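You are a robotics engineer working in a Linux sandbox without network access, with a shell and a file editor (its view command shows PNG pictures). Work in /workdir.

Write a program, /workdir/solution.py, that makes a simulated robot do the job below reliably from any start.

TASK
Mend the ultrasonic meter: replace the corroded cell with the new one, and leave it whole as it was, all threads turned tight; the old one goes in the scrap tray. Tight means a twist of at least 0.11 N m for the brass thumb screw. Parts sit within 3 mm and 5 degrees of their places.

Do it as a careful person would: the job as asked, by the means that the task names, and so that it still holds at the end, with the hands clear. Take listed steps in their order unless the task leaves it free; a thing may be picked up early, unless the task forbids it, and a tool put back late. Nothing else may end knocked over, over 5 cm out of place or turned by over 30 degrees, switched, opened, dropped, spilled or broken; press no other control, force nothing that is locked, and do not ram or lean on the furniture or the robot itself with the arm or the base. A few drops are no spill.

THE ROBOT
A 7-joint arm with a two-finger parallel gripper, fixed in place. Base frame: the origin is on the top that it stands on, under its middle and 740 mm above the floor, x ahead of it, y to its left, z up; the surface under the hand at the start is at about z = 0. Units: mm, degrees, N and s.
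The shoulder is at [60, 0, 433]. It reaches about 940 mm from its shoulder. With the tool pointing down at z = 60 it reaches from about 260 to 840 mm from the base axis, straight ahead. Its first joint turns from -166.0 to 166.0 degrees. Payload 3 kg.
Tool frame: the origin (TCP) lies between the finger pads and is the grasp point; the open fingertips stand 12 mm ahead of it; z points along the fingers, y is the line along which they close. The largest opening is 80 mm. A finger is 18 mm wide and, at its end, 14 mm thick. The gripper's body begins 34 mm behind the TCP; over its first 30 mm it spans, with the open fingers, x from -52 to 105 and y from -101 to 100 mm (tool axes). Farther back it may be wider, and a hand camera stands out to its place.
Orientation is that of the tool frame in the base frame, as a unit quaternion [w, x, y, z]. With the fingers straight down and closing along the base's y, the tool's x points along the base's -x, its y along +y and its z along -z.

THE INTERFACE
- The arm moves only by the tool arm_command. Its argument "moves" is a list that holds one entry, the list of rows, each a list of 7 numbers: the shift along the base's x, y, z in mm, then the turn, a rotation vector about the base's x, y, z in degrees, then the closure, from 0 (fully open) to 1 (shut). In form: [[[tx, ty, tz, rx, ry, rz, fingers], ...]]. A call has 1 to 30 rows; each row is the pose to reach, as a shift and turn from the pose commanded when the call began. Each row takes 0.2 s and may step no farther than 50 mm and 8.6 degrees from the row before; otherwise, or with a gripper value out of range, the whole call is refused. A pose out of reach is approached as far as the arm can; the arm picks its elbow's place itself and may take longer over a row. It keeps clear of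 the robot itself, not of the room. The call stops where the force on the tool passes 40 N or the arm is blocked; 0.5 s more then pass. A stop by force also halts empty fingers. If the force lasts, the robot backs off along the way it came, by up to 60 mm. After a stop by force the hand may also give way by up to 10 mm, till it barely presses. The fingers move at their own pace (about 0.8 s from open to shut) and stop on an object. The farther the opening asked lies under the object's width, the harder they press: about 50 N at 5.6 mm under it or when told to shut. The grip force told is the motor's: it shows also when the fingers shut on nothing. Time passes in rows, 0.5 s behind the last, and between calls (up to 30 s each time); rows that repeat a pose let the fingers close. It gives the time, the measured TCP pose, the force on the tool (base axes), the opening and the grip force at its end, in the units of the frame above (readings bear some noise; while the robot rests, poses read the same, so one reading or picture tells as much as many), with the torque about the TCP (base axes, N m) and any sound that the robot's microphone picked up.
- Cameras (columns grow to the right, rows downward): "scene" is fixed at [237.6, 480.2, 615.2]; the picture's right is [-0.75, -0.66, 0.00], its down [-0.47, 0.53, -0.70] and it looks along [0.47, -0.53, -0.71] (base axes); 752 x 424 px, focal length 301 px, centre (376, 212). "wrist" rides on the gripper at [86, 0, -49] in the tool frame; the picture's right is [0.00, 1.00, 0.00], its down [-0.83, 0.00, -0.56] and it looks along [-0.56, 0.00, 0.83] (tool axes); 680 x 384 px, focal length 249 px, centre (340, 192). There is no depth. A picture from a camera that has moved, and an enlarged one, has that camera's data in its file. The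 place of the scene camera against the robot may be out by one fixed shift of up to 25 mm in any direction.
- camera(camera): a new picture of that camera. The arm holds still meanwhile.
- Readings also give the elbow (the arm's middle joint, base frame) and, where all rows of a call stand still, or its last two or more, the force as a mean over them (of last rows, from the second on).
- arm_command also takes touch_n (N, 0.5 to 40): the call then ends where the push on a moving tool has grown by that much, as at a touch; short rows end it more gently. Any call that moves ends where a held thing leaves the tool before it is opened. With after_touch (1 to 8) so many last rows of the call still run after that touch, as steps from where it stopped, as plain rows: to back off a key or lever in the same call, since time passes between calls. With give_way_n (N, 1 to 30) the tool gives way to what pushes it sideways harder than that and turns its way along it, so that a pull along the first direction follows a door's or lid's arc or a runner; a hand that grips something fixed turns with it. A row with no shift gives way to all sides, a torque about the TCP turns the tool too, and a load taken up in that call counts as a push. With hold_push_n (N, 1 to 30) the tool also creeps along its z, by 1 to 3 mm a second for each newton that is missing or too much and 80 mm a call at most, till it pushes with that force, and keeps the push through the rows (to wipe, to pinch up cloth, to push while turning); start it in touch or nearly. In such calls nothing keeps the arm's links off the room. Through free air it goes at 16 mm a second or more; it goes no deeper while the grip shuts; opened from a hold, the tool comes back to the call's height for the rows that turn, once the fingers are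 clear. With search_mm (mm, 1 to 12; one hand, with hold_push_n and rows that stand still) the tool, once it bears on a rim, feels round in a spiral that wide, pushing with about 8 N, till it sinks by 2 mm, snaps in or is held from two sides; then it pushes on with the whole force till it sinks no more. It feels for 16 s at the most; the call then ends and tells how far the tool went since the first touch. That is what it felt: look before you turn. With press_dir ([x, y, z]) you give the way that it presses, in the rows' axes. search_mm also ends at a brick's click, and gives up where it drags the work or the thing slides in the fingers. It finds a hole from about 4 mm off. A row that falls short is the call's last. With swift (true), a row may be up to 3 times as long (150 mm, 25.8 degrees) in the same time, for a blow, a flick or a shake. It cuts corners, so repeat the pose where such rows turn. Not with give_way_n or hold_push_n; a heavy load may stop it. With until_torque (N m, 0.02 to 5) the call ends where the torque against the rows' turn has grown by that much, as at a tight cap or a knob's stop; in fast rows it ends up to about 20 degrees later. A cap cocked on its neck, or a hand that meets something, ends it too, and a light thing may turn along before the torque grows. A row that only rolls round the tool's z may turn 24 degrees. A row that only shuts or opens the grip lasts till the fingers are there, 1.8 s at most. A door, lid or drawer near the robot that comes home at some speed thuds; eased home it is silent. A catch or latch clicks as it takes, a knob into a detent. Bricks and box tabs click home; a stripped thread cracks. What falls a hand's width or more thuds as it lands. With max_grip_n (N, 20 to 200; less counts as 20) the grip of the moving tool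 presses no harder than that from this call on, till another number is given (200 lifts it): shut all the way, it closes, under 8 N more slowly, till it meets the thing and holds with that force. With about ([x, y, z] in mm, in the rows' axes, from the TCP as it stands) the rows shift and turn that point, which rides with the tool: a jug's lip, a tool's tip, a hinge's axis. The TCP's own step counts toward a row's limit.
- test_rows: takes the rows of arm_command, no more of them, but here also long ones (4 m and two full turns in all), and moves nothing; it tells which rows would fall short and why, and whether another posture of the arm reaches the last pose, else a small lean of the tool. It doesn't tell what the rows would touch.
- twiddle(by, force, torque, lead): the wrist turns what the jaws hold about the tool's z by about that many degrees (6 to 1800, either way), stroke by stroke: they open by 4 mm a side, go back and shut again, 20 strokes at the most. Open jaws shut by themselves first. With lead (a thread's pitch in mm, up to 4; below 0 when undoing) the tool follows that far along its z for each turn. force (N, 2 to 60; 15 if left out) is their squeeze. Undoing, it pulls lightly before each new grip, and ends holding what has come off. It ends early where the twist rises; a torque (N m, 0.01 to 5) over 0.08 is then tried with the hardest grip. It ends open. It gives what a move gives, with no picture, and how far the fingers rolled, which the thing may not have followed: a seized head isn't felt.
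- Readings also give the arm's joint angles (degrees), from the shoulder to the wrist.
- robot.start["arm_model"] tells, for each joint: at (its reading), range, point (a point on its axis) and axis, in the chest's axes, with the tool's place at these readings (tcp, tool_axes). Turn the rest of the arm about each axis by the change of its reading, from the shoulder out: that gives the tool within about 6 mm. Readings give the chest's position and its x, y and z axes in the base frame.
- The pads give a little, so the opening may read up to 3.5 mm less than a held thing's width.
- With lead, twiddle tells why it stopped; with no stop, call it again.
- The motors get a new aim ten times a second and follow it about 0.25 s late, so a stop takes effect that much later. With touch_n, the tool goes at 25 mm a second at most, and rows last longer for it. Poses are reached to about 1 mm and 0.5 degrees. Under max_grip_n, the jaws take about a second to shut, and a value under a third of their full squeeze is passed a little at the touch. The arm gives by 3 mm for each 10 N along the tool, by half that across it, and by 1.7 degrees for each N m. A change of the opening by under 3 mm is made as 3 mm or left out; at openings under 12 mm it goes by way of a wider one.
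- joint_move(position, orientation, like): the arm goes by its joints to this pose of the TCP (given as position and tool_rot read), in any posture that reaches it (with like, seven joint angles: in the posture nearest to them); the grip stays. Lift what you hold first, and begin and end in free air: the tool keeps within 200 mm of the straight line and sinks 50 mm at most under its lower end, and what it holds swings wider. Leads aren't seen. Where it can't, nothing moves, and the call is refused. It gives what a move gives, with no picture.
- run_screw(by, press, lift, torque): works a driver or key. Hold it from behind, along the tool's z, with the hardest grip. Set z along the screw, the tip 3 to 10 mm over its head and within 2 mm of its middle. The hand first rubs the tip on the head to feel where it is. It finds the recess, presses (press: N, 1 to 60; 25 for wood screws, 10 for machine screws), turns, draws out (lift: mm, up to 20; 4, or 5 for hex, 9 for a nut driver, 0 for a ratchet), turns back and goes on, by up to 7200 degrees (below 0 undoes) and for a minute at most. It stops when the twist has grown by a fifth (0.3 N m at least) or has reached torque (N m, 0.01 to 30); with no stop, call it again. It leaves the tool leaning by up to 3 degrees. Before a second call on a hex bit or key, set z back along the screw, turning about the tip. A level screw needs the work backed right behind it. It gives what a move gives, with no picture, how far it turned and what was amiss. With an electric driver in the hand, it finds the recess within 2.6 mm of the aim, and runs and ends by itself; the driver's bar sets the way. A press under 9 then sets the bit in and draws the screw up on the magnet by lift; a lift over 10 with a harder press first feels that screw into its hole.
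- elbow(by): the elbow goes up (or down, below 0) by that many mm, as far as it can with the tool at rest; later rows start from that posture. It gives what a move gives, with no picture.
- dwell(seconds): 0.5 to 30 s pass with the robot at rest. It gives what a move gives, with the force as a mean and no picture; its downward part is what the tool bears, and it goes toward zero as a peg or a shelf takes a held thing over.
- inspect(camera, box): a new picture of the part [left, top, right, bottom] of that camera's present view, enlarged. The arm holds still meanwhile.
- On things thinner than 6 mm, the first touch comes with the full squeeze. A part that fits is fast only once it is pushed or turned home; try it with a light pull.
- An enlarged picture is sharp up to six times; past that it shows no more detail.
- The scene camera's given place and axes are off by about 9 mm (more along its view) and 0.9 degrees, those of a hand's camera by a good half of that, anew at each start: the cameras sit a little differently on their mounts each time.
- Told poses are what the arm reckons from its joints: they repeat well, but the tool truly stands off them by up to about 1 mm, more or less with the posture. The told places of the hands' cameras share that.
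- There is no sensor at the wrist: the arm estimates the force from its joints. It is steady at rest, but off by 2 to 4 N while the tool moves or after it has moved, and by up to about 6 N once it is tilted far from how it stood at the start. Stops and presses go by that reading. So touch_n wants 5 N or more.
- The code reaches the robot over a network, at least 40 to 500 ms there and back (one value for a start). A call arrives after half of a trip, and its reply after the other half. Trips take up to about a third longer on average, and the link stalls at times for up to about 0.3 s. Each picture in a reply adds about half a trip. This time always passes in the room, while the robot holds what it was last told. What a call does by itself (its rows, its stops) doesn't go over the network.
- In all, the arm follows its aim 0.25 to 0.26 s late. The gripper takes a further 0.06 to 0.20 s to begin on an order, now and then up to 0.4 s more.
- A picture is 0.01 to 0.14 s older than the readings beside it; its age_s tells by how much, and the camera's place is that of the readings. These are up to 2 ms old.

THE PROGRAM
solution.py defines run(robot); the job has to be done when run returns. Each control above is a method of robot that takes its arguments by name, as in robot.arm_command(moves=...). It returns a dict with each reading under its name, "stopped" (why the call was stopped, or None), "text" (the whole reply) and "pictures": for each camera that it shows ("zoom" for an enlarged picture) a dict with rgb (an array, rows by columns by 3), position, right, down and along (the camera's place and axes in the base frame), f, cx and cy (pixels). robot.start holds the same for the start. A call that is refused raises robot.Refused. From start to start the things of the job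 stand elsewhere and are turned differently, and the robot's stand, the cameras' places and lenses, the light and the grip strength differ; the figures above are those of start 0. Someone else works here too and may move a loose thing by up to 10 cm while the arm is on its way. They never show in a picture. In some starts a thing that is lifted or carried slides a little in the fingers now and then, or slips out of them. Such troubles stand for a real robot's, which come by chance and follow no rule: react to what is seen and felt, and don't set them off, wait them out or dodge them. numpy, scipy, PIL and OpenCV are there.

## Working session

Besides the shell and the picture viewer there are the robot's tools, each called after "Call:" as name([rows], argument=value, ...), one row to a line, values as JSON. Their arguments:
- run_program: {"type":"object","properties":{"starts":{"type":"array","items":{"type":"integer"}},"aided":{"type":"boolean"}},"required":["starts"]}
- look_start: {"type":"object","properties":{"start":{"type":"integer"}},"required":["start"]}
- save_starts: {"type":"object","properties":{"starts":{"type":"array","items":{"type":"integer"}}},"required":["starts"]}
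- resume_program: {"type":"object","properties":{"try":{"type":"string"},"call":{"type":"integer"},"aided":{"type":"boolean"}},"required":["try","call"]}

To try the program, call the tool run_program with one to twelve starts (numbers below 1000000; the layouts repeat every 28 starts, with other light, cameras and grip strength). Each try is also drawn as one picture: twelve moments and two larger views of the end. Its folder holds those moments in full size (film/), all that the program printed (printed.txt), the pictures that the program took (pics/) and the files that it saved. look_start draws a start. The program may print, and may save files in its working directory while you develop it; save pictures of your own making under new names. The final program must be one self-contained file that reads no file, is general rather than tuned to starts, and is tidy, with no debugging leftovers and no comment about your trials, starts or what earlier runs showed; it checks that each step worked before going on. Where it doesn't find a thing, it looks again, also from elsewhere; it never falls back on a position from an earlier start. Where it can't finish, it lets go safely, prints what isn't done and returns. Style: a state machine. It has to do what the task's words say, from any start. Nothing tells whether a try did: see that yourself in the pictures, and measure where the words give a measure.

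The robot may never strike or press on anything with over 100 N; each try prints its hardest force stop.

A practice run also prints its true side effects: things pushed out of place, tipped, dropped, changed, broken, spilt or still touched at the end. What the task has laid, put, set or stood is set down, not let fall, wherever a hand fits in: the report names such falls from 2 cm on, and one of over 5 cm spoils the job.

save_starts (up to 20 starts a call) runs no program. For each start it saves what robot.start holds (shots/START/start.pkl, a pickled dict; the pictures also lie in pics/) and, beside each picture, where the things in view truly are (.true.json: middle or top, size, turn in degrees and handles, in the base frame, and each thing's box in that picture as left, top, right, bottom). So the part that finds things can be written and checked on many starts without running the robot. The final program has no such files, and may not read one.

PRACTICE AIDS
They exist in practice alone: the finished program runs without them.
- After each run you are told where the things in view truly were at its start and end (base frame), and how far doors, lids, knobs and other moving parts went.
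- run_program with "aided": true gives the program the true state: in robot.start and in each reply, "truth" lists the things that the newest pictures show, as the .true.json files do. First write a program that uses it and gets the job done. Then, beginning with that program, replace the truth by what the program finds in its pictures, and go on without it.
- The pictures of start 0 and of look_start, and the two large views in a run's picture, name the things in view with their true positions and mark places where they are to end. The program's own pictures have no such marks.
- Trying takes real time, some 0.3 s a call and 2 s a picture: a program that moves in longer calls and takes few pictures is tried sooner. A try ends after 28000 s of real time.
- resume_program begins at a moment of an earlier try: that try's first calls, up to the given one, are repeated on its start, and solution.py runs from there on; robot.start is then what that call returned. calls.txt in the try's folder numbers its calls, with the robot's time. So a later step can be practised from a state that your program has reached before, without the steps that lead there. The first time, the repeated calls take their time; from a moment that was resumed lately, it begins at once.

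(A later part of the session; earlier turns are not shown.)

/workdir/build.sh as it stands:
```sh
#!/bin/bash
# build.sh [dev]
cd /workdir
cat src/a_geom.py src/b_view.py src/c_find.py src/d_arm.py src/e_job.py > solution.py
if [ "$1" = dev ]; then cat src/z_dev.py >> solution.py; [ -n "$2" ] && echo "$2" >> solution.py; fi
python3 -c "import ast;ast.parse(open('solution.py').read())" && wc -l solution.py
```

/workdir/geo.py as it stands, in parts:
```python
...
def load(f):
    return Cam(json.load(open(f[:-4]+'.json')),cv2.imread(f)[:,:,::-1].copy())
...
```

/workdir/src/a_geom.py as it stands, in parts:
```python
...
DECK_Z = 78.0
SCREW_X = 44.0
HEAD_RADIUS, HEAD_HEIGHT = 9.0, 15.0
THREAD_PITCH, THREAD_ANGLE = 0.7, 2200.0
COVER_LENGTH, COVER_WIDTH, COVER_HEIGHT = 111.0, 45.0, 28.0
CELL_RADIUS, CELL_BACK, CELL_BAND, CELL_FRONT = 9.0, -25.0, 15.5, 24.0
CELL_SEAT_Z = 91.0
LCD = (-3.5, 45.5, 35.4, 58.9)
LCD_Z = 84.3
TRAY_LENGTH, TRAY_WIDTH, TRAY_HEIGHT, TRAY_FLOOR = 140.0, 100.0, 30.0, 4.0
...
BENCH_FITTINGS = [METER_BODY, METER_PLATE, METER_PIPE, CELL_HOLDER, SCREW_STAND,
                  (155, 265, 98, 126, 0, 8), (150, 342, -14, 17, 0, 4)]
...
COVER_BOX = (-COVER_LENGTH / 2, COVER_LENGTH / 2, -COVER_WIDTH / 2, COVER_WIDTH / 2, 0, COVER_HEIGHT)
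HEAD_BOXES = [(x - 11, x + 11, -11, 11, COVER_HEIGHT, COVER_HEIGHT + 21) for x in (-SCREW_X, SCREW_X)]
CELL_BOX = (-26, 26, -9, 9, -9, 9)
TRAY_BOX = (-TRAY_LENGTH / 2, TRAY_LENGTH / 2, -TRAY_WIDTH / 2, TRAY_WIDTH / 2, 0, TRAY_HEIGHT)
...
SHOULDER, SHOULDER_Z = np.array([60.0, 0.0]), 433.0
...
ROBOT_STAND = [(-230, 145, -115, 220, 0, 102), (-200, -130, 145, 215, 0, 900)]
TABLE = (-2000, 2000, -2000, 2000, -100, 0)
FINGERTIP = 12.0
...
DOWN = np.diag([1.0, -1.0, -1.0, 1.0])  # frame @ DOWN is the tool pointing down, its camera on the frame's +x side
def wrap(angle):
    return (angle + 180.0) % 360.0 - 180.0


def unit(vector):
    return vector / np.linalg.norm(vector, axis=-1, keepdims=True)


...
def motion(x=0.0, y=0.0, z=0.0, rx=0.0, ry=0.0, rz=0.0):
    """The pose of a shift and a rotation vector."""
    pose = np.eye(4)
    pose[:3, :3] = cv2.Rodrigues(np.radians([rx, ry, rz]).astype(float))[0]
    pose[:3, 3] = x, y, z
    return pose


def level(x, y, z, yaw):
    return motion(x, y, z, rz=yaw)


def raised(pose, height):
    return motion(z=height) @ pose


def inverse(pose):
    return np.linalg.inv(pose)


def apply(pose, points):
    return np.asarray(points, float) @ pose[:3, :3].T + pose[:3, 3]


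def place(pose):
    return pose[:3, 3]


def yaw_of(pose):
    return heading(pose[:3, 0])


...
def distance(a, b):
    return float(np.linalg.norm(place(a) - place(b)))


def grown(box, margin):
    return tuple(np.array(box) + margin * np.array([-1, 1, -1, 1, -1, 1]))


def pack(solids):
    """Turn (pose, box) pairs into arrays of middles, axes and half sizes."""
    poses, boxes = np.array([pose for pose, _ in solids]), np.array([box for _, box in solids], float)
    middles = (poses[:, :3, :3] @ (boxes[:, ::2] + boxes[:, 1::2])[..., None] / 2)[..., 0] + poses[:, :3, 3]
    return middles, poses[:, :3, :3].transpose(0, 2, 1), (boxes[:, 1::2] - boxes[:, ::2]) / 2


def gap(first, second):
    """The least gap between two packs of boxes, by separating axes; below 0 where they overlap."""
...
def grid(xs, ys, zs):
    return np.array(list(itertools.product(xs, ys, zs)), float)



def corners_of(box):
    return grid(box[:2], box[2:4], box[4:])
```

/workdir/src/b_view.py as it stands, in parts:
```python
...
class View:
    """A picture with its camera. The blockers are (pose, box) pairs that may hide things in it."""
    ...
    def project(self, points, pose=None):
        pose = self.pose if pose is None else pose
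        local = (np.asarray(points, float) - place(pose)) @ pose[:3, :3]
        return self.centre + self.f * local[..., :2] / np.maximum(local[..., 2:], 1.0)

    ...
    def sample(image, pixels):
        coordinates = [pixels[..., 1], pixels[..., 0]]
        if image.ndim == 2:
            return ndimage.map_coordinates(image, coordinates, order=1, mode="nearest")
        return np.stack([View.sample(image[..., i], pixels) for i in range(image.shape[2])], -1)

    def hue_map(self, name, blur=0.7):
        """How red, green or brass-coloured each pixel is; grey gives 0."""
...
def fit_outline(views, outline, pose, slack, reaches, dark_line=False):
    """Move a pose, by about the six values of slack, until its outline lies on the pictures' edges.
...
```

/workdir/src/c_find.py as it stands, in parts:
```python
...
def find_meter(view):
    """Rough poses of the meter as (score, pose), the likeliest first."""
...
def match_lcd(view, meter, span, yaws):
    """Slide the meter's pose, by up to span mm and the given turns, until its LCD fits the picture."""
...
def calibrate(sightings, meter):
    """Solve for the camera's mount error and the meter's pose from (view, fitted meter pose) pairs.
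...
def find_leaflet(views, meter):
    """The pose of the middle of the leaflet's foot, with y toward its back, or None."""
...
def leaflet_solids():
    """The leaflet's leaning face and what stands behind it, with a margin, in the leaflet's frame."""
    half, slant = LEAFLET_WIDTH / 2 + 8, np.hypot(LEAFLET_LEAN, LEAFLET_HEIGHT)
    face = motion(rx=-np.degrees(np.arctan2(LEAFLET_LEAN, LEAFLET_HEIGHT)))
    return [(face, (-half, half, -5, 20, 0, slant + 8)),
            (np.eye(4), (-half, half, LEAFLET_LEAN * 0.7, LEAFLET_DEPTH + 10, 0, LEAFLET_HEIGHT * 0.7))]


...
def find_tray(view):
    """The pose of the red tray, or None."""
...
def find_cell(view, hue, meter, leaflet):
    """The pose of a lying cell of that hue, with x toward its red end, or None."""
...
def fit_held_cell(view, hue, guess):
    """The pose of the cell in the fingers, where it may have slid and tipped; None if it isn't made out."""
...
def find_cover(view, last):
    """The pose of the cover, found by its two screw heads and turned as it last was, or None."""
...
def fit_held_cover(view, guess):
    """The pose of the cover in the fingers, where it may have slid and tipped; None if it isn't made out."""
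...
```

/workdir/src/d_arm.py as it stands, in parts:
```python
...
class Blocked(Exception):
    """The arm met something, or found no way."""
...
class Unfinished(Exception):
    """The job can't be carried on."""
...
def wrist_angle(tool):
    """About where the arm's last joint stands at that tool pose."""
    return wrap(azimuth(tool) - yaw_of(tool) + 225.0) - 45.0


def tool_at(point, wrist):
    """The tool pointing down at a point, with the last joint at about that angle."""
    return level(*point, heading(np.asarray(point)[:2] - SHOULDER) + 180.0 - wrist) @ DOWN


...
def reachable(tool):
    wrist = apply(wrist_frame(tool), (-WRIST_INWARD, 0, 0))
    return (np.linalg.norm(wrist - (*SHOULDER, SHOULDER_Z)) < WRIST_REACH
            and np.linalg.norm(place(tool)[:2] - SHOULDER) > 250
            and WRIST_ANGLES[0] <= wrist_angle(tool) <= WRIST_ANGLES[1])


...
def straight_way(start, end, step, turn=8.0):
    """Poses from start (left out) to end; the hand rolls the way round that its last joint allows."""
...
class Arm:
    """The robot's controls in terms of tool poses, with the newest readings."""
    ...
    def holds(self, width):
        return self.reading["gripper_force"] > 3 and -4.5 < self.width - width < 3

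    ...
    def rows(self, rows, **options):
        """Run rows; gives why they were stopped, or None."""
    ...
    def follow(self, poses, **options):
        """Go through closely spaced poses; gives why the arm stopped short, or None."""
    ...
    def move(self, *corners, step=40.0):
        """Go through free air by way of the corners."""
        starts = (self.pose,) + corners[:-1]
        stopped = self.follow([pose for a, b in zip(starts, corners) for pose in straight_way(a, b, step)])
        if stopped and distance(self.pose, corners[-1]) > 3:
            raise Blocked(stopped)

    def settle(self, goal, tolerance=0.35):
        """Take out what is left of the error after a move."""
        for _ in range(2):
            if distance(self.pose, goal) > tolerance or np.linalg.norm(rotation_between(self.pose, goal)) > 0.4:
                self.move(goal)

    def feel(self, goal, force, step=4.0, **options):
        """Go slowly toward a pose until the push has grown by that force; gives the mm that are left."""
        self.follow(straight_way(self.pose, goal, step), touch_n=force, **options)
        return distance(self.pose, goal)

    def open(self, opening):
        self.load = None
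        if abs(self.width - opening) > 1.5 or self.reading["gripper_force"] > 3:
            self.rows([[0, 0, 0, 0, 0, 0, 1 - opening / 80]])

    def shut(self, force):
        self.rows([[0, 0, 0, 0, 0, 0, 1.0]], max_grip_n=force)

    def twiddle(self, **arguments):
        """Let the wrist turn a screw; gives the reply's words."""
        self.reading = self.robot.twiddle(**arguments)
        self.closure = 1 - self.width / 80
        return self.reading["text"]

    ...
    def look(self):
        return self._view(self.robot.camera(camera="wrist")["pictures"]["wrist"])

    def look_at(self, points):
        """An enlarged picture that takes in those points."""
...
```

View /workdir/pics/t.png

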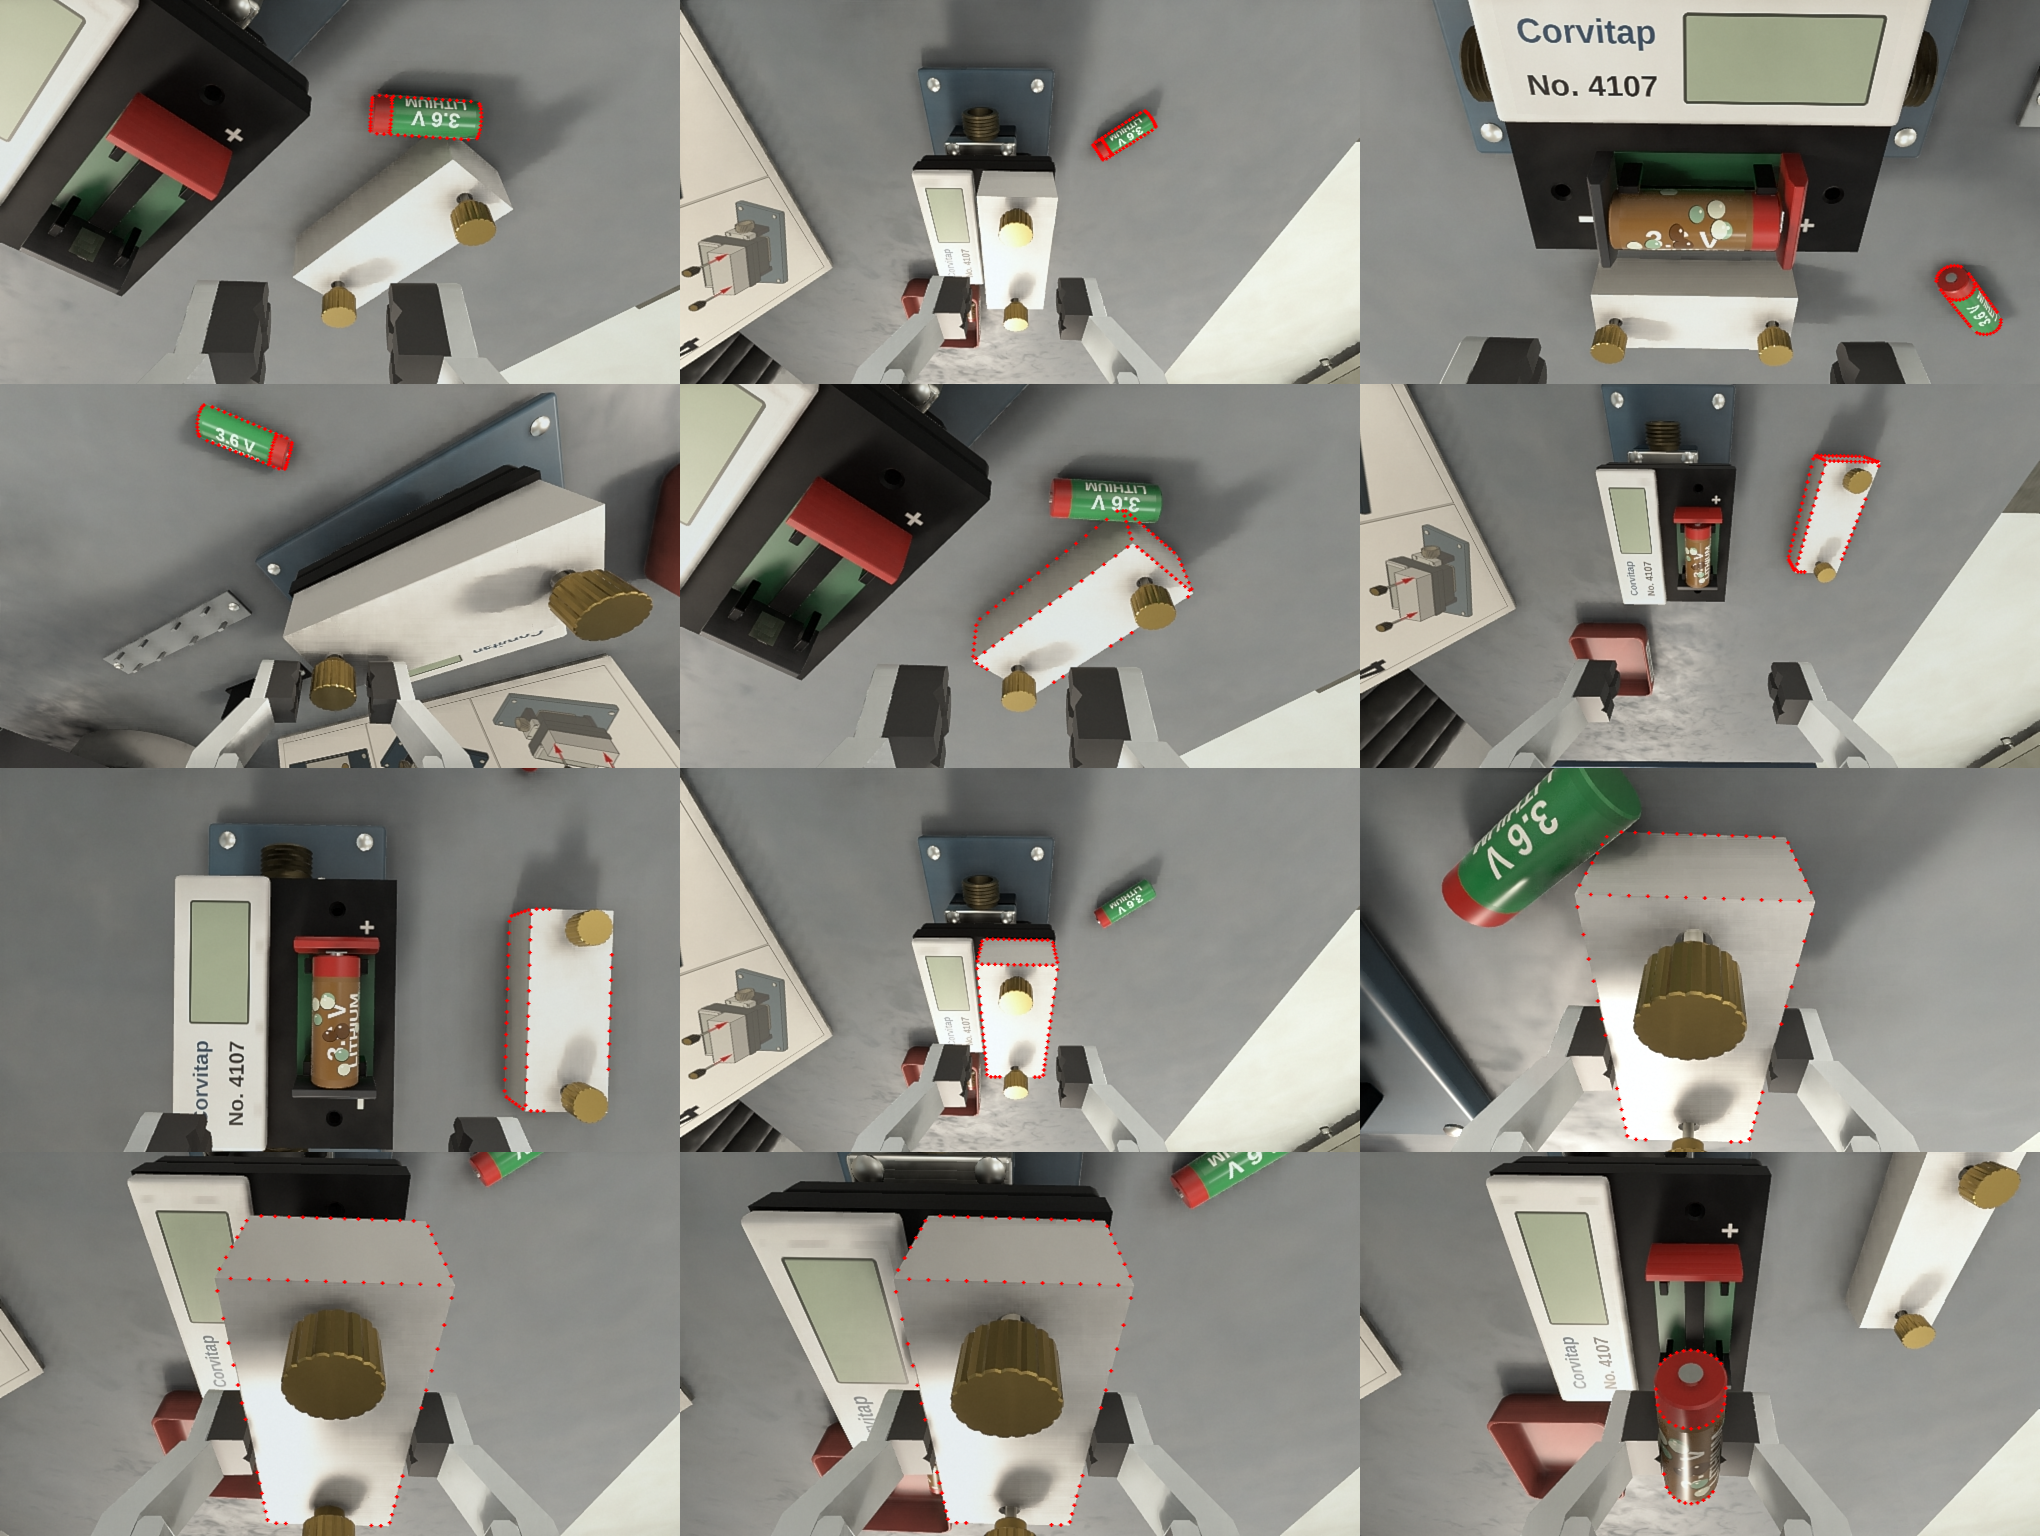

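```bash
cd /workdir && cat > src/e_job.py <<'E'


# ---------------------------------------------------------------- the job

TRAVEL_Z = 380.0
CELL_HUES = {"old": "brass", "new": "green"}
COVER_GRIP_Z = 23.0
STROKE, STROKE_ROWS = 235.0, 10
TIGHT_TORQUE = 0.15


def cell_grasps(cell):
    """Ways to take a lying cell as (cost, tool pose, opening, width); a cost under 10 suits the holder."""
    for turn, tilt, height in itertools.product((0, 180), (0, -15, 15, -30, 30), (4.5, 6.0, 7.5)):
        cost = abs(tilt) * 0.7 + (height - 4.5)
        for shift, opening in itertools.product((0, -4, 4, -11, 11, -18, 18), (34, 25)):
            tool = cell @ motion(x=shift, rz=turn) @ motion(ry=tilt) @ motion(z=height) @ DOWN
            yield cost + abs(shift) * (0.5 if abs(shift) < 5 else 1) + (opening < 30), tool, opening, 2 * CELL_RADIUS
        for opening in (66, 58):
            tool = cell @ motion(rz=turn + 90) @ motion(ry=tilt) @ motion(z=height) @ DOWN
            yield 16 + cost + (opening < 60), tool, opening, 50.0


def upright(pose):
    """The same long axis, rolled so that y is level."""
    return level(*place(pose), yaw_of(pose)) @ motion(ry=-np.degrees(np.arcsin(pose[2, 0])))


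class Job:
    """What is known of the bench, and one method for each state. A state returns the next one's name."""

    def __init__(self, robot):
        self.arm = Arm(robot)
        self.start_views = [View(picture) for picture in robot.start["pictures"].values()]
        self.meter = self.leaflet = self.tray = self.cover = None
        self.cells = {"old": None, "new": None}
        self.screws = {1: "tight", -1: "tight"}
        self.cover_state = "on"
        self.old_binned = self.new_seated = False
        self.old_in_holder = True

    @property
    def wanted_cell(self):
        return "new" if self.old_binned else "old"

    @property
    def cover_home(self):
        return raised(self.meter, DECK_Z)

    @property
    def seat(self):
        return raised(self.meter, CELL_SEAT_Z)

    def left_to_do(self):
        steps = [("the old cell is not in the scrap tray", self.old_binned),
                 ("the new cell is not in the meter", self.new_seated),
                 ("the cover is not on the meter", self.cover_state == "on"),
                 ("the thumb screws are not tight", all(state == "tight" for state in self.screws.values()))]
        return [words for words, done in steps if not done]

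    def choose_step(self):
        screws = set(self.screws.values())
        if not self.new_seated:
            if screws != {"loose"}:
                return "undo_screw"
            return "fetch_cell" if self.cover_state == "parked" else "fetch_cover"
        if self.cover_state != "on":
            return "fetch_cover"
        if "loose" in screws:
            return "start_screw"
        return "tighten_screw" if "started" in screws else "withdraw"

    # ------------------------------------------------------------ getting about

    def obstacles(self, without=None):
        solids = [(np.eye(4), box) for box in ROBOT_STAND + [TABLE]]
        solids += [(self.meter, box) for box in BENCH_FITTINGS]
        if self.leaflet is not None:
            solids += [(self.leaflet @ pose, box) for pose, box in leaflet_solids()]
        if self.tray is not None and without != "tray":
            solids.append((self.tray, grown(TRAY_BOX, 2)))
        if self.cover is not None and without != "cover":
            solids += [(self.cover, box) for box in [COVER_BOX] + HEAD_BOXES]
        solids += [(pose, CELL_BOX) for name, pose in self.cells.items() if pose is not None and name != without]
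        return pack(solids)

    def room(self, tool, obstacles, opening=None):
        return gap(pack(self.arm.solids(tool, opening)), obstacles)

    def travel(self, goal, margin=8.0):
        """Go to a pose by the lowest way that keeps clear of everything known."""
        start, obstacles = self.arm.pose, self.obstacles()
        margin = max(min(margin, self.room(start, obstacles) - 0.5, self.room(goal, obstacles) - 0.5), 2.0)
        heights = np.arange(max(start[2, 3], goal[2, 3]), TRAVEL_Z + 10, 10)
        ways = [(start, goal)] + [(raised(start, z - start[2, 3]), raised(goal, z - goal[2, 3])) for z in heights]
        for first, last in ways:
            if all(self.room(pose, obstacles) > margin for pose in straight_way(first, last, 12, 6)):
                break
        corners = [pose for pose, end in ((first, start), (last, goal)) if distance(pose, end) > 1]
        self.arm.move(*corners, goal, step=25.0 if self.arm.load else 40.0)

    def lookout(self, point, z, wrist):
        """A clear pose at least that high above a point, drawn in toward the robot as far as the arm needs."""
        offset = np.asarray(point)[:2] - SHOULDER
        tool = tool_at((*(SHOULDER + np.clip(np.linalg.norm(offset), 330, 720) * unit(offset)), z), wrist)
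        while self.meter is not None and tool[2, 3] < TRAVEL_Z and self.room(tool, self.obstacles()) < 20:
            tool = raised(tool, 20)
        return tool

    def search(self, find, last, what):
        """Look for a loose thing above its last place, then from all round. Gives its pose and the view."""
        spots = [] if last is None else [(place(last), last[2, 3] + 150, wrist_angle(self.arm.pose)),
                                         (place(last), 260, -45)]
        spots += [(place(self.meter), 300, wrist) for wrist in (70, -50, -170)]
        spots += [(apply(self.meter, (x, y, 0)), 280, wrist)
                  for x, y, wrist in ((220, 0, -170), (120, -150, -50), (-150, -120, 70), (-180, 90, -50), (90, 120, -170),
                                      (220, 0, 10), (0, -120, 60), (-100, 100, 60))]
        for point, z, wrist in spots:
            self.travel(self.lookout(point, z, np.clip(wrist, -170, 70)))
            view = self.arm.look()
            pose = find(view)
            if pose is not None:
                return pose, view
        raise Unfinished(what + " was not found")

    def free_spot(self, yaws, z, opening):
        """A tool pose that sets the held thing on the open table in front of the meter, its origin at height z."""
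        in_hand, obstacles, here = self.arm.load[1][0][0], self.obstacles(), place(self.arm.pose)[:2]
        cell = self.cells["new"]
        choices = []
        for x, y, yaw in grid(range(-240, 261, 20), range(-160, 61, 20), yaws):
            spot = self.meter @ level(x, y, z, yaw)
            crowding = 0.0 if cell is None else max(190 - distance(spot, cell), 0.0)
            choices.append((np.linalg.norm(place(spot)[:2] - here) + abs(yaw) + 3 * crowding, spot @ inverse(in_hand)))
        above_table = tuple(np.delete(part, len(ROBOT_STAND), 0) for part in obstacles)
        for margin in (14, 6):
            for _, tool in sorted(choices, key=lambda choice: choice[0]):
                if reachable(tool) and self.room(tool, above_table, opening) > margin:
                    return tool
        raise Unfinished("no free place on the table")

    def take(self, grasp, width, force, box, pose):
        """Go down to a grasp with open fingers and shut them on the thing at that pose."""
        arm = self.arm
        left = arm.feel(grasp, 9)
        if left > 4:
            raise Blocked("the fingers met something on the way down")
        if left > 0.8 and arm.reading["stopped"]:
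            arm.move(arm.pose @ motion(z=-1))
        arm.shut(force)
        if not arm.holds(width):
            raise Blocked("the fingers did not close on the thing")
        arm.load = (width, [(inverse(arm.pose) @ pose, box)])

    def carry_as(self, pose):
        """Note where the held thing now is."""
        width, [(_, box)] = self.arm.load
        self.arm.load = (width, [(inverse(self.arm.pose) @ pose, box)])

    def held_pose(self):
        return self.arm.pose @ self.arm.load[1][0][0]

    def tool_for(self, pose):
        """The tool pose that brings the held thing to a pose."""
        return pose @ inverse(self.arm.load[1][0][0])

    def release(self, opening, rise):
        """Open the fingers and draw them back; gives the pose at which the thing was left."""
        pose = self.held_pose()
        self.arm.open(opening)
        self.arm.move(self.arm.pose @ motion(z=-rise))
        return pose

    # ------------------------------------------------------------ getting to know the bench

    def locate_meter(self):
        arm = self.arm
        spots = [place(pose) for view in self.start_views for score, pose in find_meter(view)[:2] if score > 0.75]
        arm.move(raised(arm.pose, max(TRAVEL_Z - arm.pose[2, 3], 0)))
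        for spot, wrist in [(spot, 0.0) for spot in spots] + [(place(arm.pose), wrist) for wrist in (-45, 45, -135)]:
            arm.move(self.lookout(spot, TRAVEL_Z, wrist))
            for score, meter in find_meter(arm.look())[:2]:
                if score > 0.75 and self.confirm_meter(meter):
                    return "survey"
        raise Unfinished("the meter was not found")

    def confirm_meter(self, meter):
        """Look at a likely meter from another side; a drawing or a chance likeness doesn't stay in place."""
        self.arm.move(self.lookout(place(meter), TRAVEL_Z, 65.0))
        view = self.arm.look()
        for score, again in find_meter(view)[:3]:
            if score > 0.75 and distance(again, meter) < 35 and abs(wrap(yaw_of(again) - yaw_of(meter))) < 12:
                self.meter, self.arm.cast = again, view.cast
                self.cover = self.cover_home
                return True
        return False

    def survey(self):
        arm, views = self.arm, []
        for wrist in (65.0, -55.0, -170.0):
            self.travel(self.lookout(place(self.meter), 340.0, wrist))
            views.append(arm.look())
        self.leaflet = find_leaflet(views, self.meter)
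        self.calibrate_camera()
        for view in views:
            view.pose = view.told @ motion(*arm.mount_error)
        self.leaflet = find_leaflet(views, self.meter)
        self.tray = first_found(find_tray(view) for view in views)
        self.cells["new"] = first_found(find_cell(view, "green", self.meter, self.leaflet) for view in views)
        self.note("survey", leaflet=self.leaflet, tray=self.tray, cell=self.cells["new"])
        return "choose_step"

    def calibrate_camera(self):
        arm, sightings = self.arm, []
        for wrist, x, z in ((-170, 75, 185), (-110, -35, 175), (-50, 75, 175), (10, -35, 190), (70, 75, 180)):
            self.travel(tool_at(apply(self.meter, (x, 45, z)), wrist))
            view = arm.look_at(apply(self.meter, corners_of(grown((*LCD, LCD_Z, LCD_Z), 24))))
            view.blockers += [(self.cover, box) for box in [grown(COVER_BOX, 1)] + HEAD_BOXES]
            rough = match_lcd(view, self.meter, 26, np.arange(-6, 6.1, 1.5))
            pose, share = fit_outline([view], lcd_outline, rough, (5, 5, 8, 1, 1, 3), (3, 1.5, 0.8), dark_line=True)
            self.note("lcd", share=share, pose=pose)
            if share > 0.7:
                sightings.append((view, pose))
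        if len(sightings) < 3:
            raise Blocked("the display was not made out")
        arm.mount_error, self.meter, strain = calibrate(sightings, self.meter)
        self.cover = self.cover_home
        self.note("calibrated", strain=strain, mount=arm.mount_error, meter=self.meter)

    # ------------------------------------------------------------ the thumb screws

    def screw_pose(self, end, out, wrist):
        """The tool on the head of a screw that stands out by that many mm."""
        return tool_at(apply(self.meter, (end * SCREW_X, 0, DECK_Z + COVER_HEIGHT + 14 + out)), wrist)

    def reach_screw(self, end, out, wrist):
        arm, goal = self.arm, self.screw_pose(end, out, wrist)
        if distance(arm.pose, goal) > 8:
            arm.open(30)
            self.travel(raised(goal, 26))
            arm.settle(raised(goal, 26))
            if arm.feel(goal, 9) > 3:
                raise Blocked("the fingers met something at a screw")
        else:
            arm.open(30)
            arm.move(goal)
        arm.settle(goal)

    def stroke(self, way, grip):
        """Grip the head, turn it (1 undoes, -1 tightens) along its thread, let go and roll back."""
        rise, opened = way * THREAD_PITCH * STROKE / 360, 1 - 28 / 80
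        shares = np.arange(1, STROKE_ROWS + 1) / STROKE_ROWS
        turn = [[0, 0, rise * share, 0, 0, way * STROKE * share, 1.0] for share in shares]
        back = [[0, 0, rise, 0, 0, way * STROKE * (1 - share), opened] for share in (0, *shares, 1)]
        self.arm.shut(grip)
        if not self.arm.holds(2 * HEAD_RADIUS):
            raise Blocked("the fingers did not close on a screw's head")
        stopped = self.arm.rows(turn + turn[-1:] + back)
        if stopped:
            raise Blocked(stopped)

    def screw_is_held(self):
        """Try the screw between the fingers with a light pull."""
        arm = self.arm
        arm.shut(200)
        start = arm.pose
        held = arm.feel(raised(start, 3.5), 8, step=1.2) > 1.8
        self.note("pull", rise=arm.pose[2, 3] - start[2, 3], force=arm.force)
        arm.move(start)
        arm.open(28)
        return held

    def undo_screw(self):
        end = next(end for end, state in self.screws.items() if state != "loose")
        fresh, travel = self.screws[end] == "tight", THREAD_PITCH * THREAD_ANGLE / 360
        self.reach_screw(end, 0 if fresh else travel, 70)
        self.screws[end] = "started"
        for _ in range(int(np.ceil(THREAD_ANGLE / STROKE)) if fresh else 1):
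            self.stroke(1, 200)
        for _ in range(8):
            if not self.screw_is_held():
                self.screws[end] = "loose"
                self.note("screw")
                self.arm.move(raised(self.arm.pose, 24))
                return "choose_step"
            self.stroke(1, 200)
        raise Blocked("a screw does not come off its thread")

    def start_screw(self):
        end = next(end for end, state in self.screws.items() if state == "loose")
        self.reach_screw(end, THREAD_PITCH * THREAD_ANGLE / 360, -165)
        for strokes in (2, 1, 1):
            for _ in range(strokes):
                self.stroke(-1, 20)
            if self.screw_is_held():
                self.screws[end] = "started"
                self.note("screw")
                self.arm.move(raised(self.arm.pose, 24))
                return "choose_step"
        self.cover_state = "astray"
        raise Blocked("a screw does not take its thread")

    def tighten_screw(self):
        arm = self.arm
        end = next(end for end, state in reversed(self.screws.items()) if state == "started")
        strokes = int(THREAD_ANGLE / STROKE) - 2
        self.reach_screw(end, THREAD_PITCH * strokes * STROKE / 360, -165)
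        for _ in range(strokes):
            self.stroke(-1, 20)
        arm.move(self.screw_pose(end, 0.3, -100))
        for _ in range(3):
            words = arm.twiddle(by=720, force=15, torque=TIGHT_TORQUE, lead=THREAD_PITCH)
            self.note("screw", words=words.split("chest axes")[1].split("\n", 1)[1:])
            if "rose to the torque" in words:
                break
        else:
            raise Blocked("a screw does not come tight")
        arm.shut(200)
        arm.move(motion(*place(arm.pose)) @ motion(rz=-10) @ motion(*-place(arm.pose)) @ arm.pose)
        arm.open(30)
        self.note("screw")
        arm.move(raised(arm.pose, 26))
        self.screws[end] = "tight"
        return "choose_step"

    # ------------------------------------------------------------ the cover

    def easy_turn(self, pose):
        """That pose or its half turn, whichever suits the wrist for a grasp from above."""
        return min((pose, pose @ motion(rz=180)), key=lambda frame: abs(wrist_angle(frame @ DOWN) + 50))

    def fetch_cover(self):
        arm = self.arm
        arm.open(58)
        if self.cover_state != "on":
            last = self.cover
            self.cover, _ = self.search(lambda view: find_cover(view, last), last, "the cover")
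        self.travel(self.easy_turn(self.cover) @ motion(z=COVER_GRIP_Z + 45) @ DOWN)
        view = arm.look_at(apply(self.cover, corners_of(grown(COVER_BOX, 10))))
        cover, share = fit_outline([view], cover_outline, self.cover, (4, 4, 2, 3, 3, 4), (5, 2.5, 1, 0.6))
        self.note("seen", cover=cover, share=share)
        if share < 0.55:
            self.cover_state = "astray"
            return "fetch_cover"
        self.cover = cover
        grasp = self.easy_turn(cover) @ motion(z=COVER_GRIP_Z) @ DOWN
        arm.move(grasp @ motion(z=-20))
        self.take(grasp, COVER_WIDTH, 200, COVER_BOX, cover)
        self.cover_state, self.cover = "astray", None
        lift = 30 if cover[2, 3] > 40 else 12
        if arm.feel(raised(arm.pose, 6), 14, step=2) > 3:
            arm.move(grasp)
            self.cover, self.cover_state = self.release(58, 30), "on"
            self.screws = dict.fromkeys(self.screws, "started")
            return "undo_screw"
        arm.move(raised(grasp, lift), step=10)
        return "seat_cover" if self.new_seated else "park_cover"

    def measure_held_cover(self):
        guess = self.held_pose()
        cover = fit_held_cover(self.arm.look_at(apply(guess, corners_of(grown(COVER_BOX, 5)))), guess)
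        self.note("held", cover=cover, guess=guess)
        if cover is not None:
            self.carry_as(cover)
        return cover is not None

    def park_cover(self):
        arm = self.arm
        self.travel(raised(self.free_spot((0,), 0, 58), 16))
        self.measure_held_cover()
        here = self.held_pose()
        goal = self.tool_for(level(*place(here)[:2], 0, yaw_of(here)))
        arm.move(raised(goal, 10))
        if arm.feel(raised(goal, -2), 12) > 6:
            arm.feel(raised(goal, -2), 12)
        self.cover, self.cover_state = self.release(58, 45), "parked"
        self.note("parked", cover=self.cover)
        return "choose_step"

    def seat_cover(self):
        arm, home = self.arm, self.cover_home
        self.travel(self.tool_for(raised(home, 32)))
        if not self.measure_held_cover():
            return "park_cover"
        arm.move(self.tool_for(raised(home, 28)))
        arm.move(self.tool_for(raised(home, 9)), step=5)
        self.measure_held_cover()
        arm.settle(self.tool_for(raised(home, 8)), 0.25)
        goal = self.tool_for(raised(home, -1.5))
        if arm.feel(goal, 12, step=2) > 4:
            arm.feel(goal, 12, step=2)
        self.cover = self.release(58, 45)
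        view = arm.look_at(apply(home, corners_of(grown(COVER_BOX, 10))))
        cover, share = fit_outline([view], cover_outline, self.cover, (3, 3, 2, 2, 2, 3), (4, 2, 1, 0.6))
        self.note("seated", cover=cover, share=share)
        off = np.abs(apply(cover, corners_of(COVER_BOX)) - apply(home, corners_of(COVER_BOX))).max()
        if share > 0.5 and off < 2.2:
            self.cover, self.cover_state = home, "on"
        return "choose_step"

    # ------------------------------------------------------------ the cells

    def plan_cell_grasp(self, name):
        """The best clear way to take a cell, as (tool pose, opening, width, whether it suits the holder)."""
        cell, obstacles, best = self.cells[name], self.obstacles(without=name), (np.inf, None)
        for cost, tool, opening, width in sorted(cell_grasps(cell), key=lambda grasp: grasp[0]):
            if cost > best[0]:
                break
            if not reachable(tool):
                continue
            room = min(self.room(tool @ motion(z=-back), obstacles, opening) for back in (0, 20))
            if room < 0.8:
                continue
            at_seat = self.seat @ inverse(cell) @ tool
            direct = cost < 10 and reachable(at_seat)
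            cost += 10 * (cost < 10 and not direct) + abs(wrist_angle(at_seat) + 50) / 100 + abs(wrist_angle(tool) + 50) / 100
            best = min(best, (cost, (tool, opening, width, direct)), key=lambda plan: plan[0])
        if best[1] is None:
            raise Blocked(f"the fingers find no room at the {name} cell")
        return best[1]

    def fetch_cell(self):
        arm, name = self.arm, self.wanted_cell
        if name == "old" and self.old_in_holder:
            return "pull_old_cell"

        def find(view):
            return find_cell(view, CELL_HUES[name], self.meter, self.leaflet)

        self.cells[name], far = self.search(find, self.cells[name], f"the {name} cell")
        grasp, opening, _, _ = self.plan_cell_grasp(name)
        self.note("rough", cell=self.cells[name], grasp=grasp)
        arm.open(opening)
        self.travel(grasp @ motion(z=-50))
        near = arm.look_at(apply(self.cells[name], corners_of(grown(CELL_BOX, 18))))
        cell = find(near)
        if cell is None or distance(cell, self.cells[name]) > 10:
            self.cells[name] = self.cells[name] if cell is None else cell
            return "fetch_cell"
        cell, share = fit_outline([near, far], cell_outline, cell, (4, 4, 4, .01, 5, 6), (3, 1.5, 1))
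        self.cells[name] = cell = upright(raised(cell, max(CELL_RADIUS - cell[2, 3], 0)))
        grasp, opening, width, direct = self.plan_cell_grasp(name)
        self.note("fine", cell=cell, share=share, grasp=grasp, opening=opening, direct=direct)
        arm.open(opening)
        self.travel(grasp @ motion(z=-30))
        arm.settle(grasp @ motion(z=-22))
        self.take(grasp, width, 200, CELL_BOX, cell)
        self.cells[name] = None
        arm.move(grasp @ motion(z=-25), step=10)
        if name == "old":
            return "bin_old_cell"
        return "insert_cell" if direct else "lay_cell_down"

    def pull_old_cell(self):
        arm = self.arm
        grasp = self.easy_turn(self.seat) @ motion(z=3.5) @ DOWN
        arm.open(25)
        self.travel(raised(grasp, 25))
        arm.settle(raised(grasp, 20))
        self.take(grasp, 2 * CELL_RADIUS, 200, CELL_BOX, self.seat)
        self.old_in_holder = False
        arm.move(raised(grasp, 25), step=4)
        return "bin_old_cell"

    def plan_drop(self):
        """A tool pose that holds the cell just over the tray's floor."""
        in_hand, obstacles, choices = self.arm.load[1][0][0], self.obstacles(without="tray"), []
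        for x, y, yaw, tilt in grid((0, -22, 22), (0, -10, 10), range(0, 360, 15), (0, -10, 10, -20, 20)):
            z = TRAY_FLOOR + CELL_RADIUS + 3 + 26 * np.sin(np.radians(abs(tilt)))
            tool = self.tray @ level(x, y, z, yaw) @ motion(ry=tilt) @ inverse(in_hand)
            roll = abs(wrist_angle(tool) - wrist_angle(self.arm.pose))
            choices.append((abs(x) + 3 * abs(y) + 4 * abs(tilt) + 0.1 * roll + 20 * abs(np.sin(np.radians(yaw))), tool))
        for _, tool in sorted(choices, key=lambda choice: choice[0]):
            if reachable(tool) and self.room(tool, obstacles, self.arm.width + 9) > 6:
                return tool
        raise Blocked("the tray is out of reach")

    def bin_old_cell(self):
        arm = self.arm
        if self.tray is None:
            self.tray, _ = self.search(find_tray, None, "the scrap tray")
        drop = self.plan_drop()
        self.travel(self.lookout(place(drop) - 55 * drop[:3, 0], 120, wrist_angle(drop)))
        tray = find_tray(arm.look())
        self.note("seen", tray=tray)
        if tray is None or distance(tray, self.tray) > 15:
            self.tray = tray
            return "bin_old_cell"
        self.tray = tray
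        drop = self.plan_drop()
        self.travel(raised(drop, 38))
        if arm.feel(drop, 7) > 9:
            raise Blocked("the cell met something over the tray")
        self.cells["old"] = self.release(arm.width + 9, 45)
        self.note("binned", cell=self.cells["old"])
        self.old_binned, self.cells["old"] = True, None
        return "choose_step"

    def lay_cell_down(self):
        """Put the cell on the open table, where it can be taken as the holder needs."""
        arm, opening = self.arm, self.arm.width + 10
        goal = self.free_spot(range(-90, 91, 30), CELL_RADIUS + 0.5, opening)
        self.travel(raised(goal, 15))
        arm.feel(goal, 7)
        self.cells[self.wanted_cell] = self.release(opening, 30)
        return "choose_step"

    def measure_held_cell(self):
        guess = self.held_pose()
        cell = fit_held_cell(self.arm.look_at(apply(guess, corners_of(grown(CELL_BOX, 10)))), "green", guess)
        self.note("held", cell=cell, guess=guess)
        if cell is not None:
            self.carry_as(cell)
        return cell is not None

    def insert_cell(self):
        arm, seat = self.arm, self.seat
        self.travel(self.tool_for(seat @ motion(y=-45, z=28)))
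        if not self.measure_held_cell() or abs(place(inverse(self.held_pose()) @ arm.pose)[0]) > 6.5:
            return "lay_cell_down"
        self.travel(self.tool_for(raised(seat, 21)), margin=3)
        self.measure_held_cell()
        arm.settle(self.tool_for(raised(seat, 19)), 0.25)
        arm.feel(self.tool_for(raised(seat, -6)), 22, step=2.5)
        self.note("pressed", cell=self.held_pose(), force=arm.force)
        if self.held_pose()[2, 3] > seat[2, 3] + 4:
            arm.move(raised(arm.pose, 20), step=5)
            return "insert_cell"
        arm.move(arm.pose)
        self.cells["new"] = self.release(25, 25)
        return "check_cell"

    def check_cell(self):
        """Press the cell home with the shut fingertips, and see that it lies the right way round."""
        arm, seat = self.arm, self.seat
        on_top = self.easy_turn(seat) @ motion(z=CELL_RADIUS + FINGERTIP) @ DOWN
        arm.open(6)
        arm.move(raised(on_top, 7))
        arm.feel(raised(on_top, -6), 18, step=2.5)
        proud = arm.pose[2, 3] - on_top[2, 3]
        arm.move(raised(on_top, 40))
        arm.open(58)
        view = arm.look_at(apply(seat, corners_of(grown(CELL_BOX, 12))))
        band, body = (view.sample(view.hue_map(hue), view.project(apply(seat, grid(xs, (-4, 0, 4), [8]))))
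                      for hue, xs in (("red", (18, 20, 22)), ("green", range(-20, 13, 4))))
        self.note("cell", proud=proud, band=float(np.median(band)), body=float(np.percentile(body, 70)))
        self.new_seated = abs(proud) < 2.2 and np.median(band) > 0.08 and np.percentile(body, 70) > 0.05
        if self.new_seated:
            self.cells["new"] = None
        return "choose_step"

    # ------------------------------------------------------------ ending, and mishaps

    def withdraw(self):
        self.travel(self.lookout(place(self.meter), 280, -45))
        return "done"

    def back_off(self):
        """Get clear after a mishap, and go on with what is held."""
        arm = self.arm
        if not arm.load and arm.reading["gripper_force"] > 3:
            arm.open(min(max(arm.width + 9, 25), 80))
        arm.follow(straight_way(arm.pose, raised(arm.pose, 35), 10))
        if arm.load:
            return "park_cover" if arm.load[1][0][1] is COVER_BOX else "lay_cell_down"
        return "choose_step"

    def note(self, *a, **k):
        pass


def first_found(poses):
    return next((pose for pose in poses if pose is not None), None)


STATES = {"locate_meter": 2, "survey": 3, "choose_step": 80, "undo_screw": 10, "fetch_cover": 14, "park_cover": 8,
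          "pull_old_cell": 4, "bin_old_cell": 10, "fetch_cell": 18, "lay_cell_down": 8, "insert_cell": 10,
          "check_cell": 6, "seat_cover": 8, "start_screw": 8, "tighten_screw": 6, "withdraw": 2, "back_off": 20}


def run(robot):
    job, state, visits = Job(robot), "locate_meter", Counter()
    try:
        while state != "done":
            visits[state] += 1
            if visits[state] > STATES[state]:
                raise Unfinished(f"the step {state} failed again and again")
            try:
                state = getattr(job, state)()
            except (Blocked, Dropped):
                state = "back_off"
    except Unfinished as reason:
        print(f"Stopped: {reason}. Not done: {'; '.join(job.left_to_do())}.")
E
sed -i 's/^_STATES = .*/_STATES = [s for s in STATES if s != "choose_step"]/' src/z_dev.py && ./build.sh dev "_VERBOSE=True"
```

```text
1509 solution.py
```

Call:
run_program(starts=[0], aided=true)

```text
start 0: the program crashed; ended at 228 s after 101 calls; force stops 0; side effects: sv cell old is still touched; picture: runs/017_start0/film.png
truly, at the start (base frame, mm): white battery cover middle [540.0, 192.0, 92.0], turned 180.0 degrees; new cell middle [378.0, 320.0, 9.0], turned -49.0 degrees; brass thumb screw middle [584.0, 192.0, 97.0], turned -180.0 degrees; brass thumb screw middle [496.0, 192.0, 97.0], turned -180.0 degrees; scrap tray top [770.0, 70.0, 4.0], turned 0.0 degrees; leaflet middle [461.0, -140.0, 133.0], turned 178.0 degrees
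truly, at the end (base frame, mm): white battery cover middle [580.0, 333.0, 14.0], turned -180.0 degrees; new cell middle [378.0, 320.0, 9.0], turned -49.0 degrees; brass thumb screw middle [624.0, 333.0, 24.0], turned 17.0 degrees; brass thumb screw middle [536.0, 333.0, 24.0], turned 11.0 degrees; corroded cell middle [540.0, 192.0, 115.0], turned -180.0 degrees; scrap tray top [770.0, 70.0, 4.0], turned 0.0 degrees; scrap tray middle [770.0, 70.0, 15.0], turned 180.0 degrees; leaflet middle [461.0, -140.0, 133.0], turned 178.0 degrees
 22.8] F[1.0, -1.4, 1.9] w44.2 g49.7 J7 6 el[253, 245, 531]  
     #93 arm_command t215.9 p[579.7, 333.1, 21.4] F[0.5, -0.7, -1.0] w58.2 g0.0 J7 6 el[253, 245, 530]  
     #94 arm_command t217.2 p[578.8, 333.9, 66.1] F[0.4, -0.4, -1.6] w58.2 g0.1 J7 6 el[238, 242, 561]  
 217.2 parked cover=(579.2 334.1 -0.7 y-179.6 p0.2 r0.1)   TRUE ery cover [580.0, 333.0, 14.0] y-180.0 t0
 217.2 == fetch_cell (call 94)
 217.2 == pull_old_cell (call 94)
     #95 arm_command t218.5 p[578.9, 333.9, 66.0] F[0.3, -0.5, -1.5] w25.0 g0.1 J7 6 el[238, 242, 561]  
     #96 arm_command t220.6 p[540.0, 192.6, 120.5] F[0.6, -1.4, -0.2] w25.0 g0.2 J7 -8 el[225, 184, 646]  
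     #97 arm_command t221.7 p[539.5, 191.8, 114.1] F[-0.8, -1.5, -0.4] w25.0 g0.0 J7 -9 el[229, 184, 643]  
     #98 arm_command t222.8 p[540.4, 192.5, 114.1] F[-0.5, -1.4, -0.4] w25.0 g0.2 J7 -9 el[229, 184, 643]  
     #99 arm_command t224.7 p[539.5, 192.1, 94.9] F[0.0, -1.0, -0.9] w25.0 g0.0 J7 -11 el[239, 188, 631]  
     #100 arm_command t225.8 p[539.5, 192.1, 95.0] F[-0.1, -1.1, -0.6] w16.6 g49.7 J7 -11 el[239, 188, 631]  
     #101 arm_command t228.1 p[539.9, 192.6, 119.1] F[-0.2, 0.1, -1.0] w16.6 g50.3 J7 -9 el[227, 182, 647]  
 228.1 == bin_old_cell (call 101)
       !! TypeError grid() takes 3 positional arguments but 4 were given at ['bin_old_cell:1338', 'plan_drop:1324']
 228.1 end meter=(539.8 192.4 -0.0 y-179.9 p0.0 r0.0) leaflet=(460.1 -43.6 -0.0 y179.1 p0.0 r0.0) tray=(765.3 72.2 0.0 y-1.1 p0.0 r-0.0)   TRUE ery cover [580.0, 333.0, 14.0] y-180.0 t0 | crap tray [770.0, 70.0, 15.0] y180.0 t0 | leaflet [461.0, -140.0, 133.0] y178.0 t0
Traceback (most recent call last):
  File "solution.py", line 1503, in run
    try: _run(spy)
         ~~~~^^^^^
  File "solution.py", line 1445, in run
    state = getattr(job, state)()
  File "solution.py", line 1498, in g
    try: return f(self)
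                ~^^^^^^
  File "solution.py", line 1338, in bin_old_cell
    drop = self.plan_drop()
  File "solution.py", line 1324, in plan_drop
    for x, y, yaw, tilt in grid((0, -22, 22), (0, -10, 10), range(0, 360, 15), (0, -10, 10, -20, 20)):
                           ~~~~^^^^^^^^^^^^^^^^^^^^^^^^^^^^^^^^^^^^^^^^^^^^^^^^^^^^^^^^^^^^^^^^^^^^^^
TypeError: grid() takes 3 positional arguments but 4 were given
```

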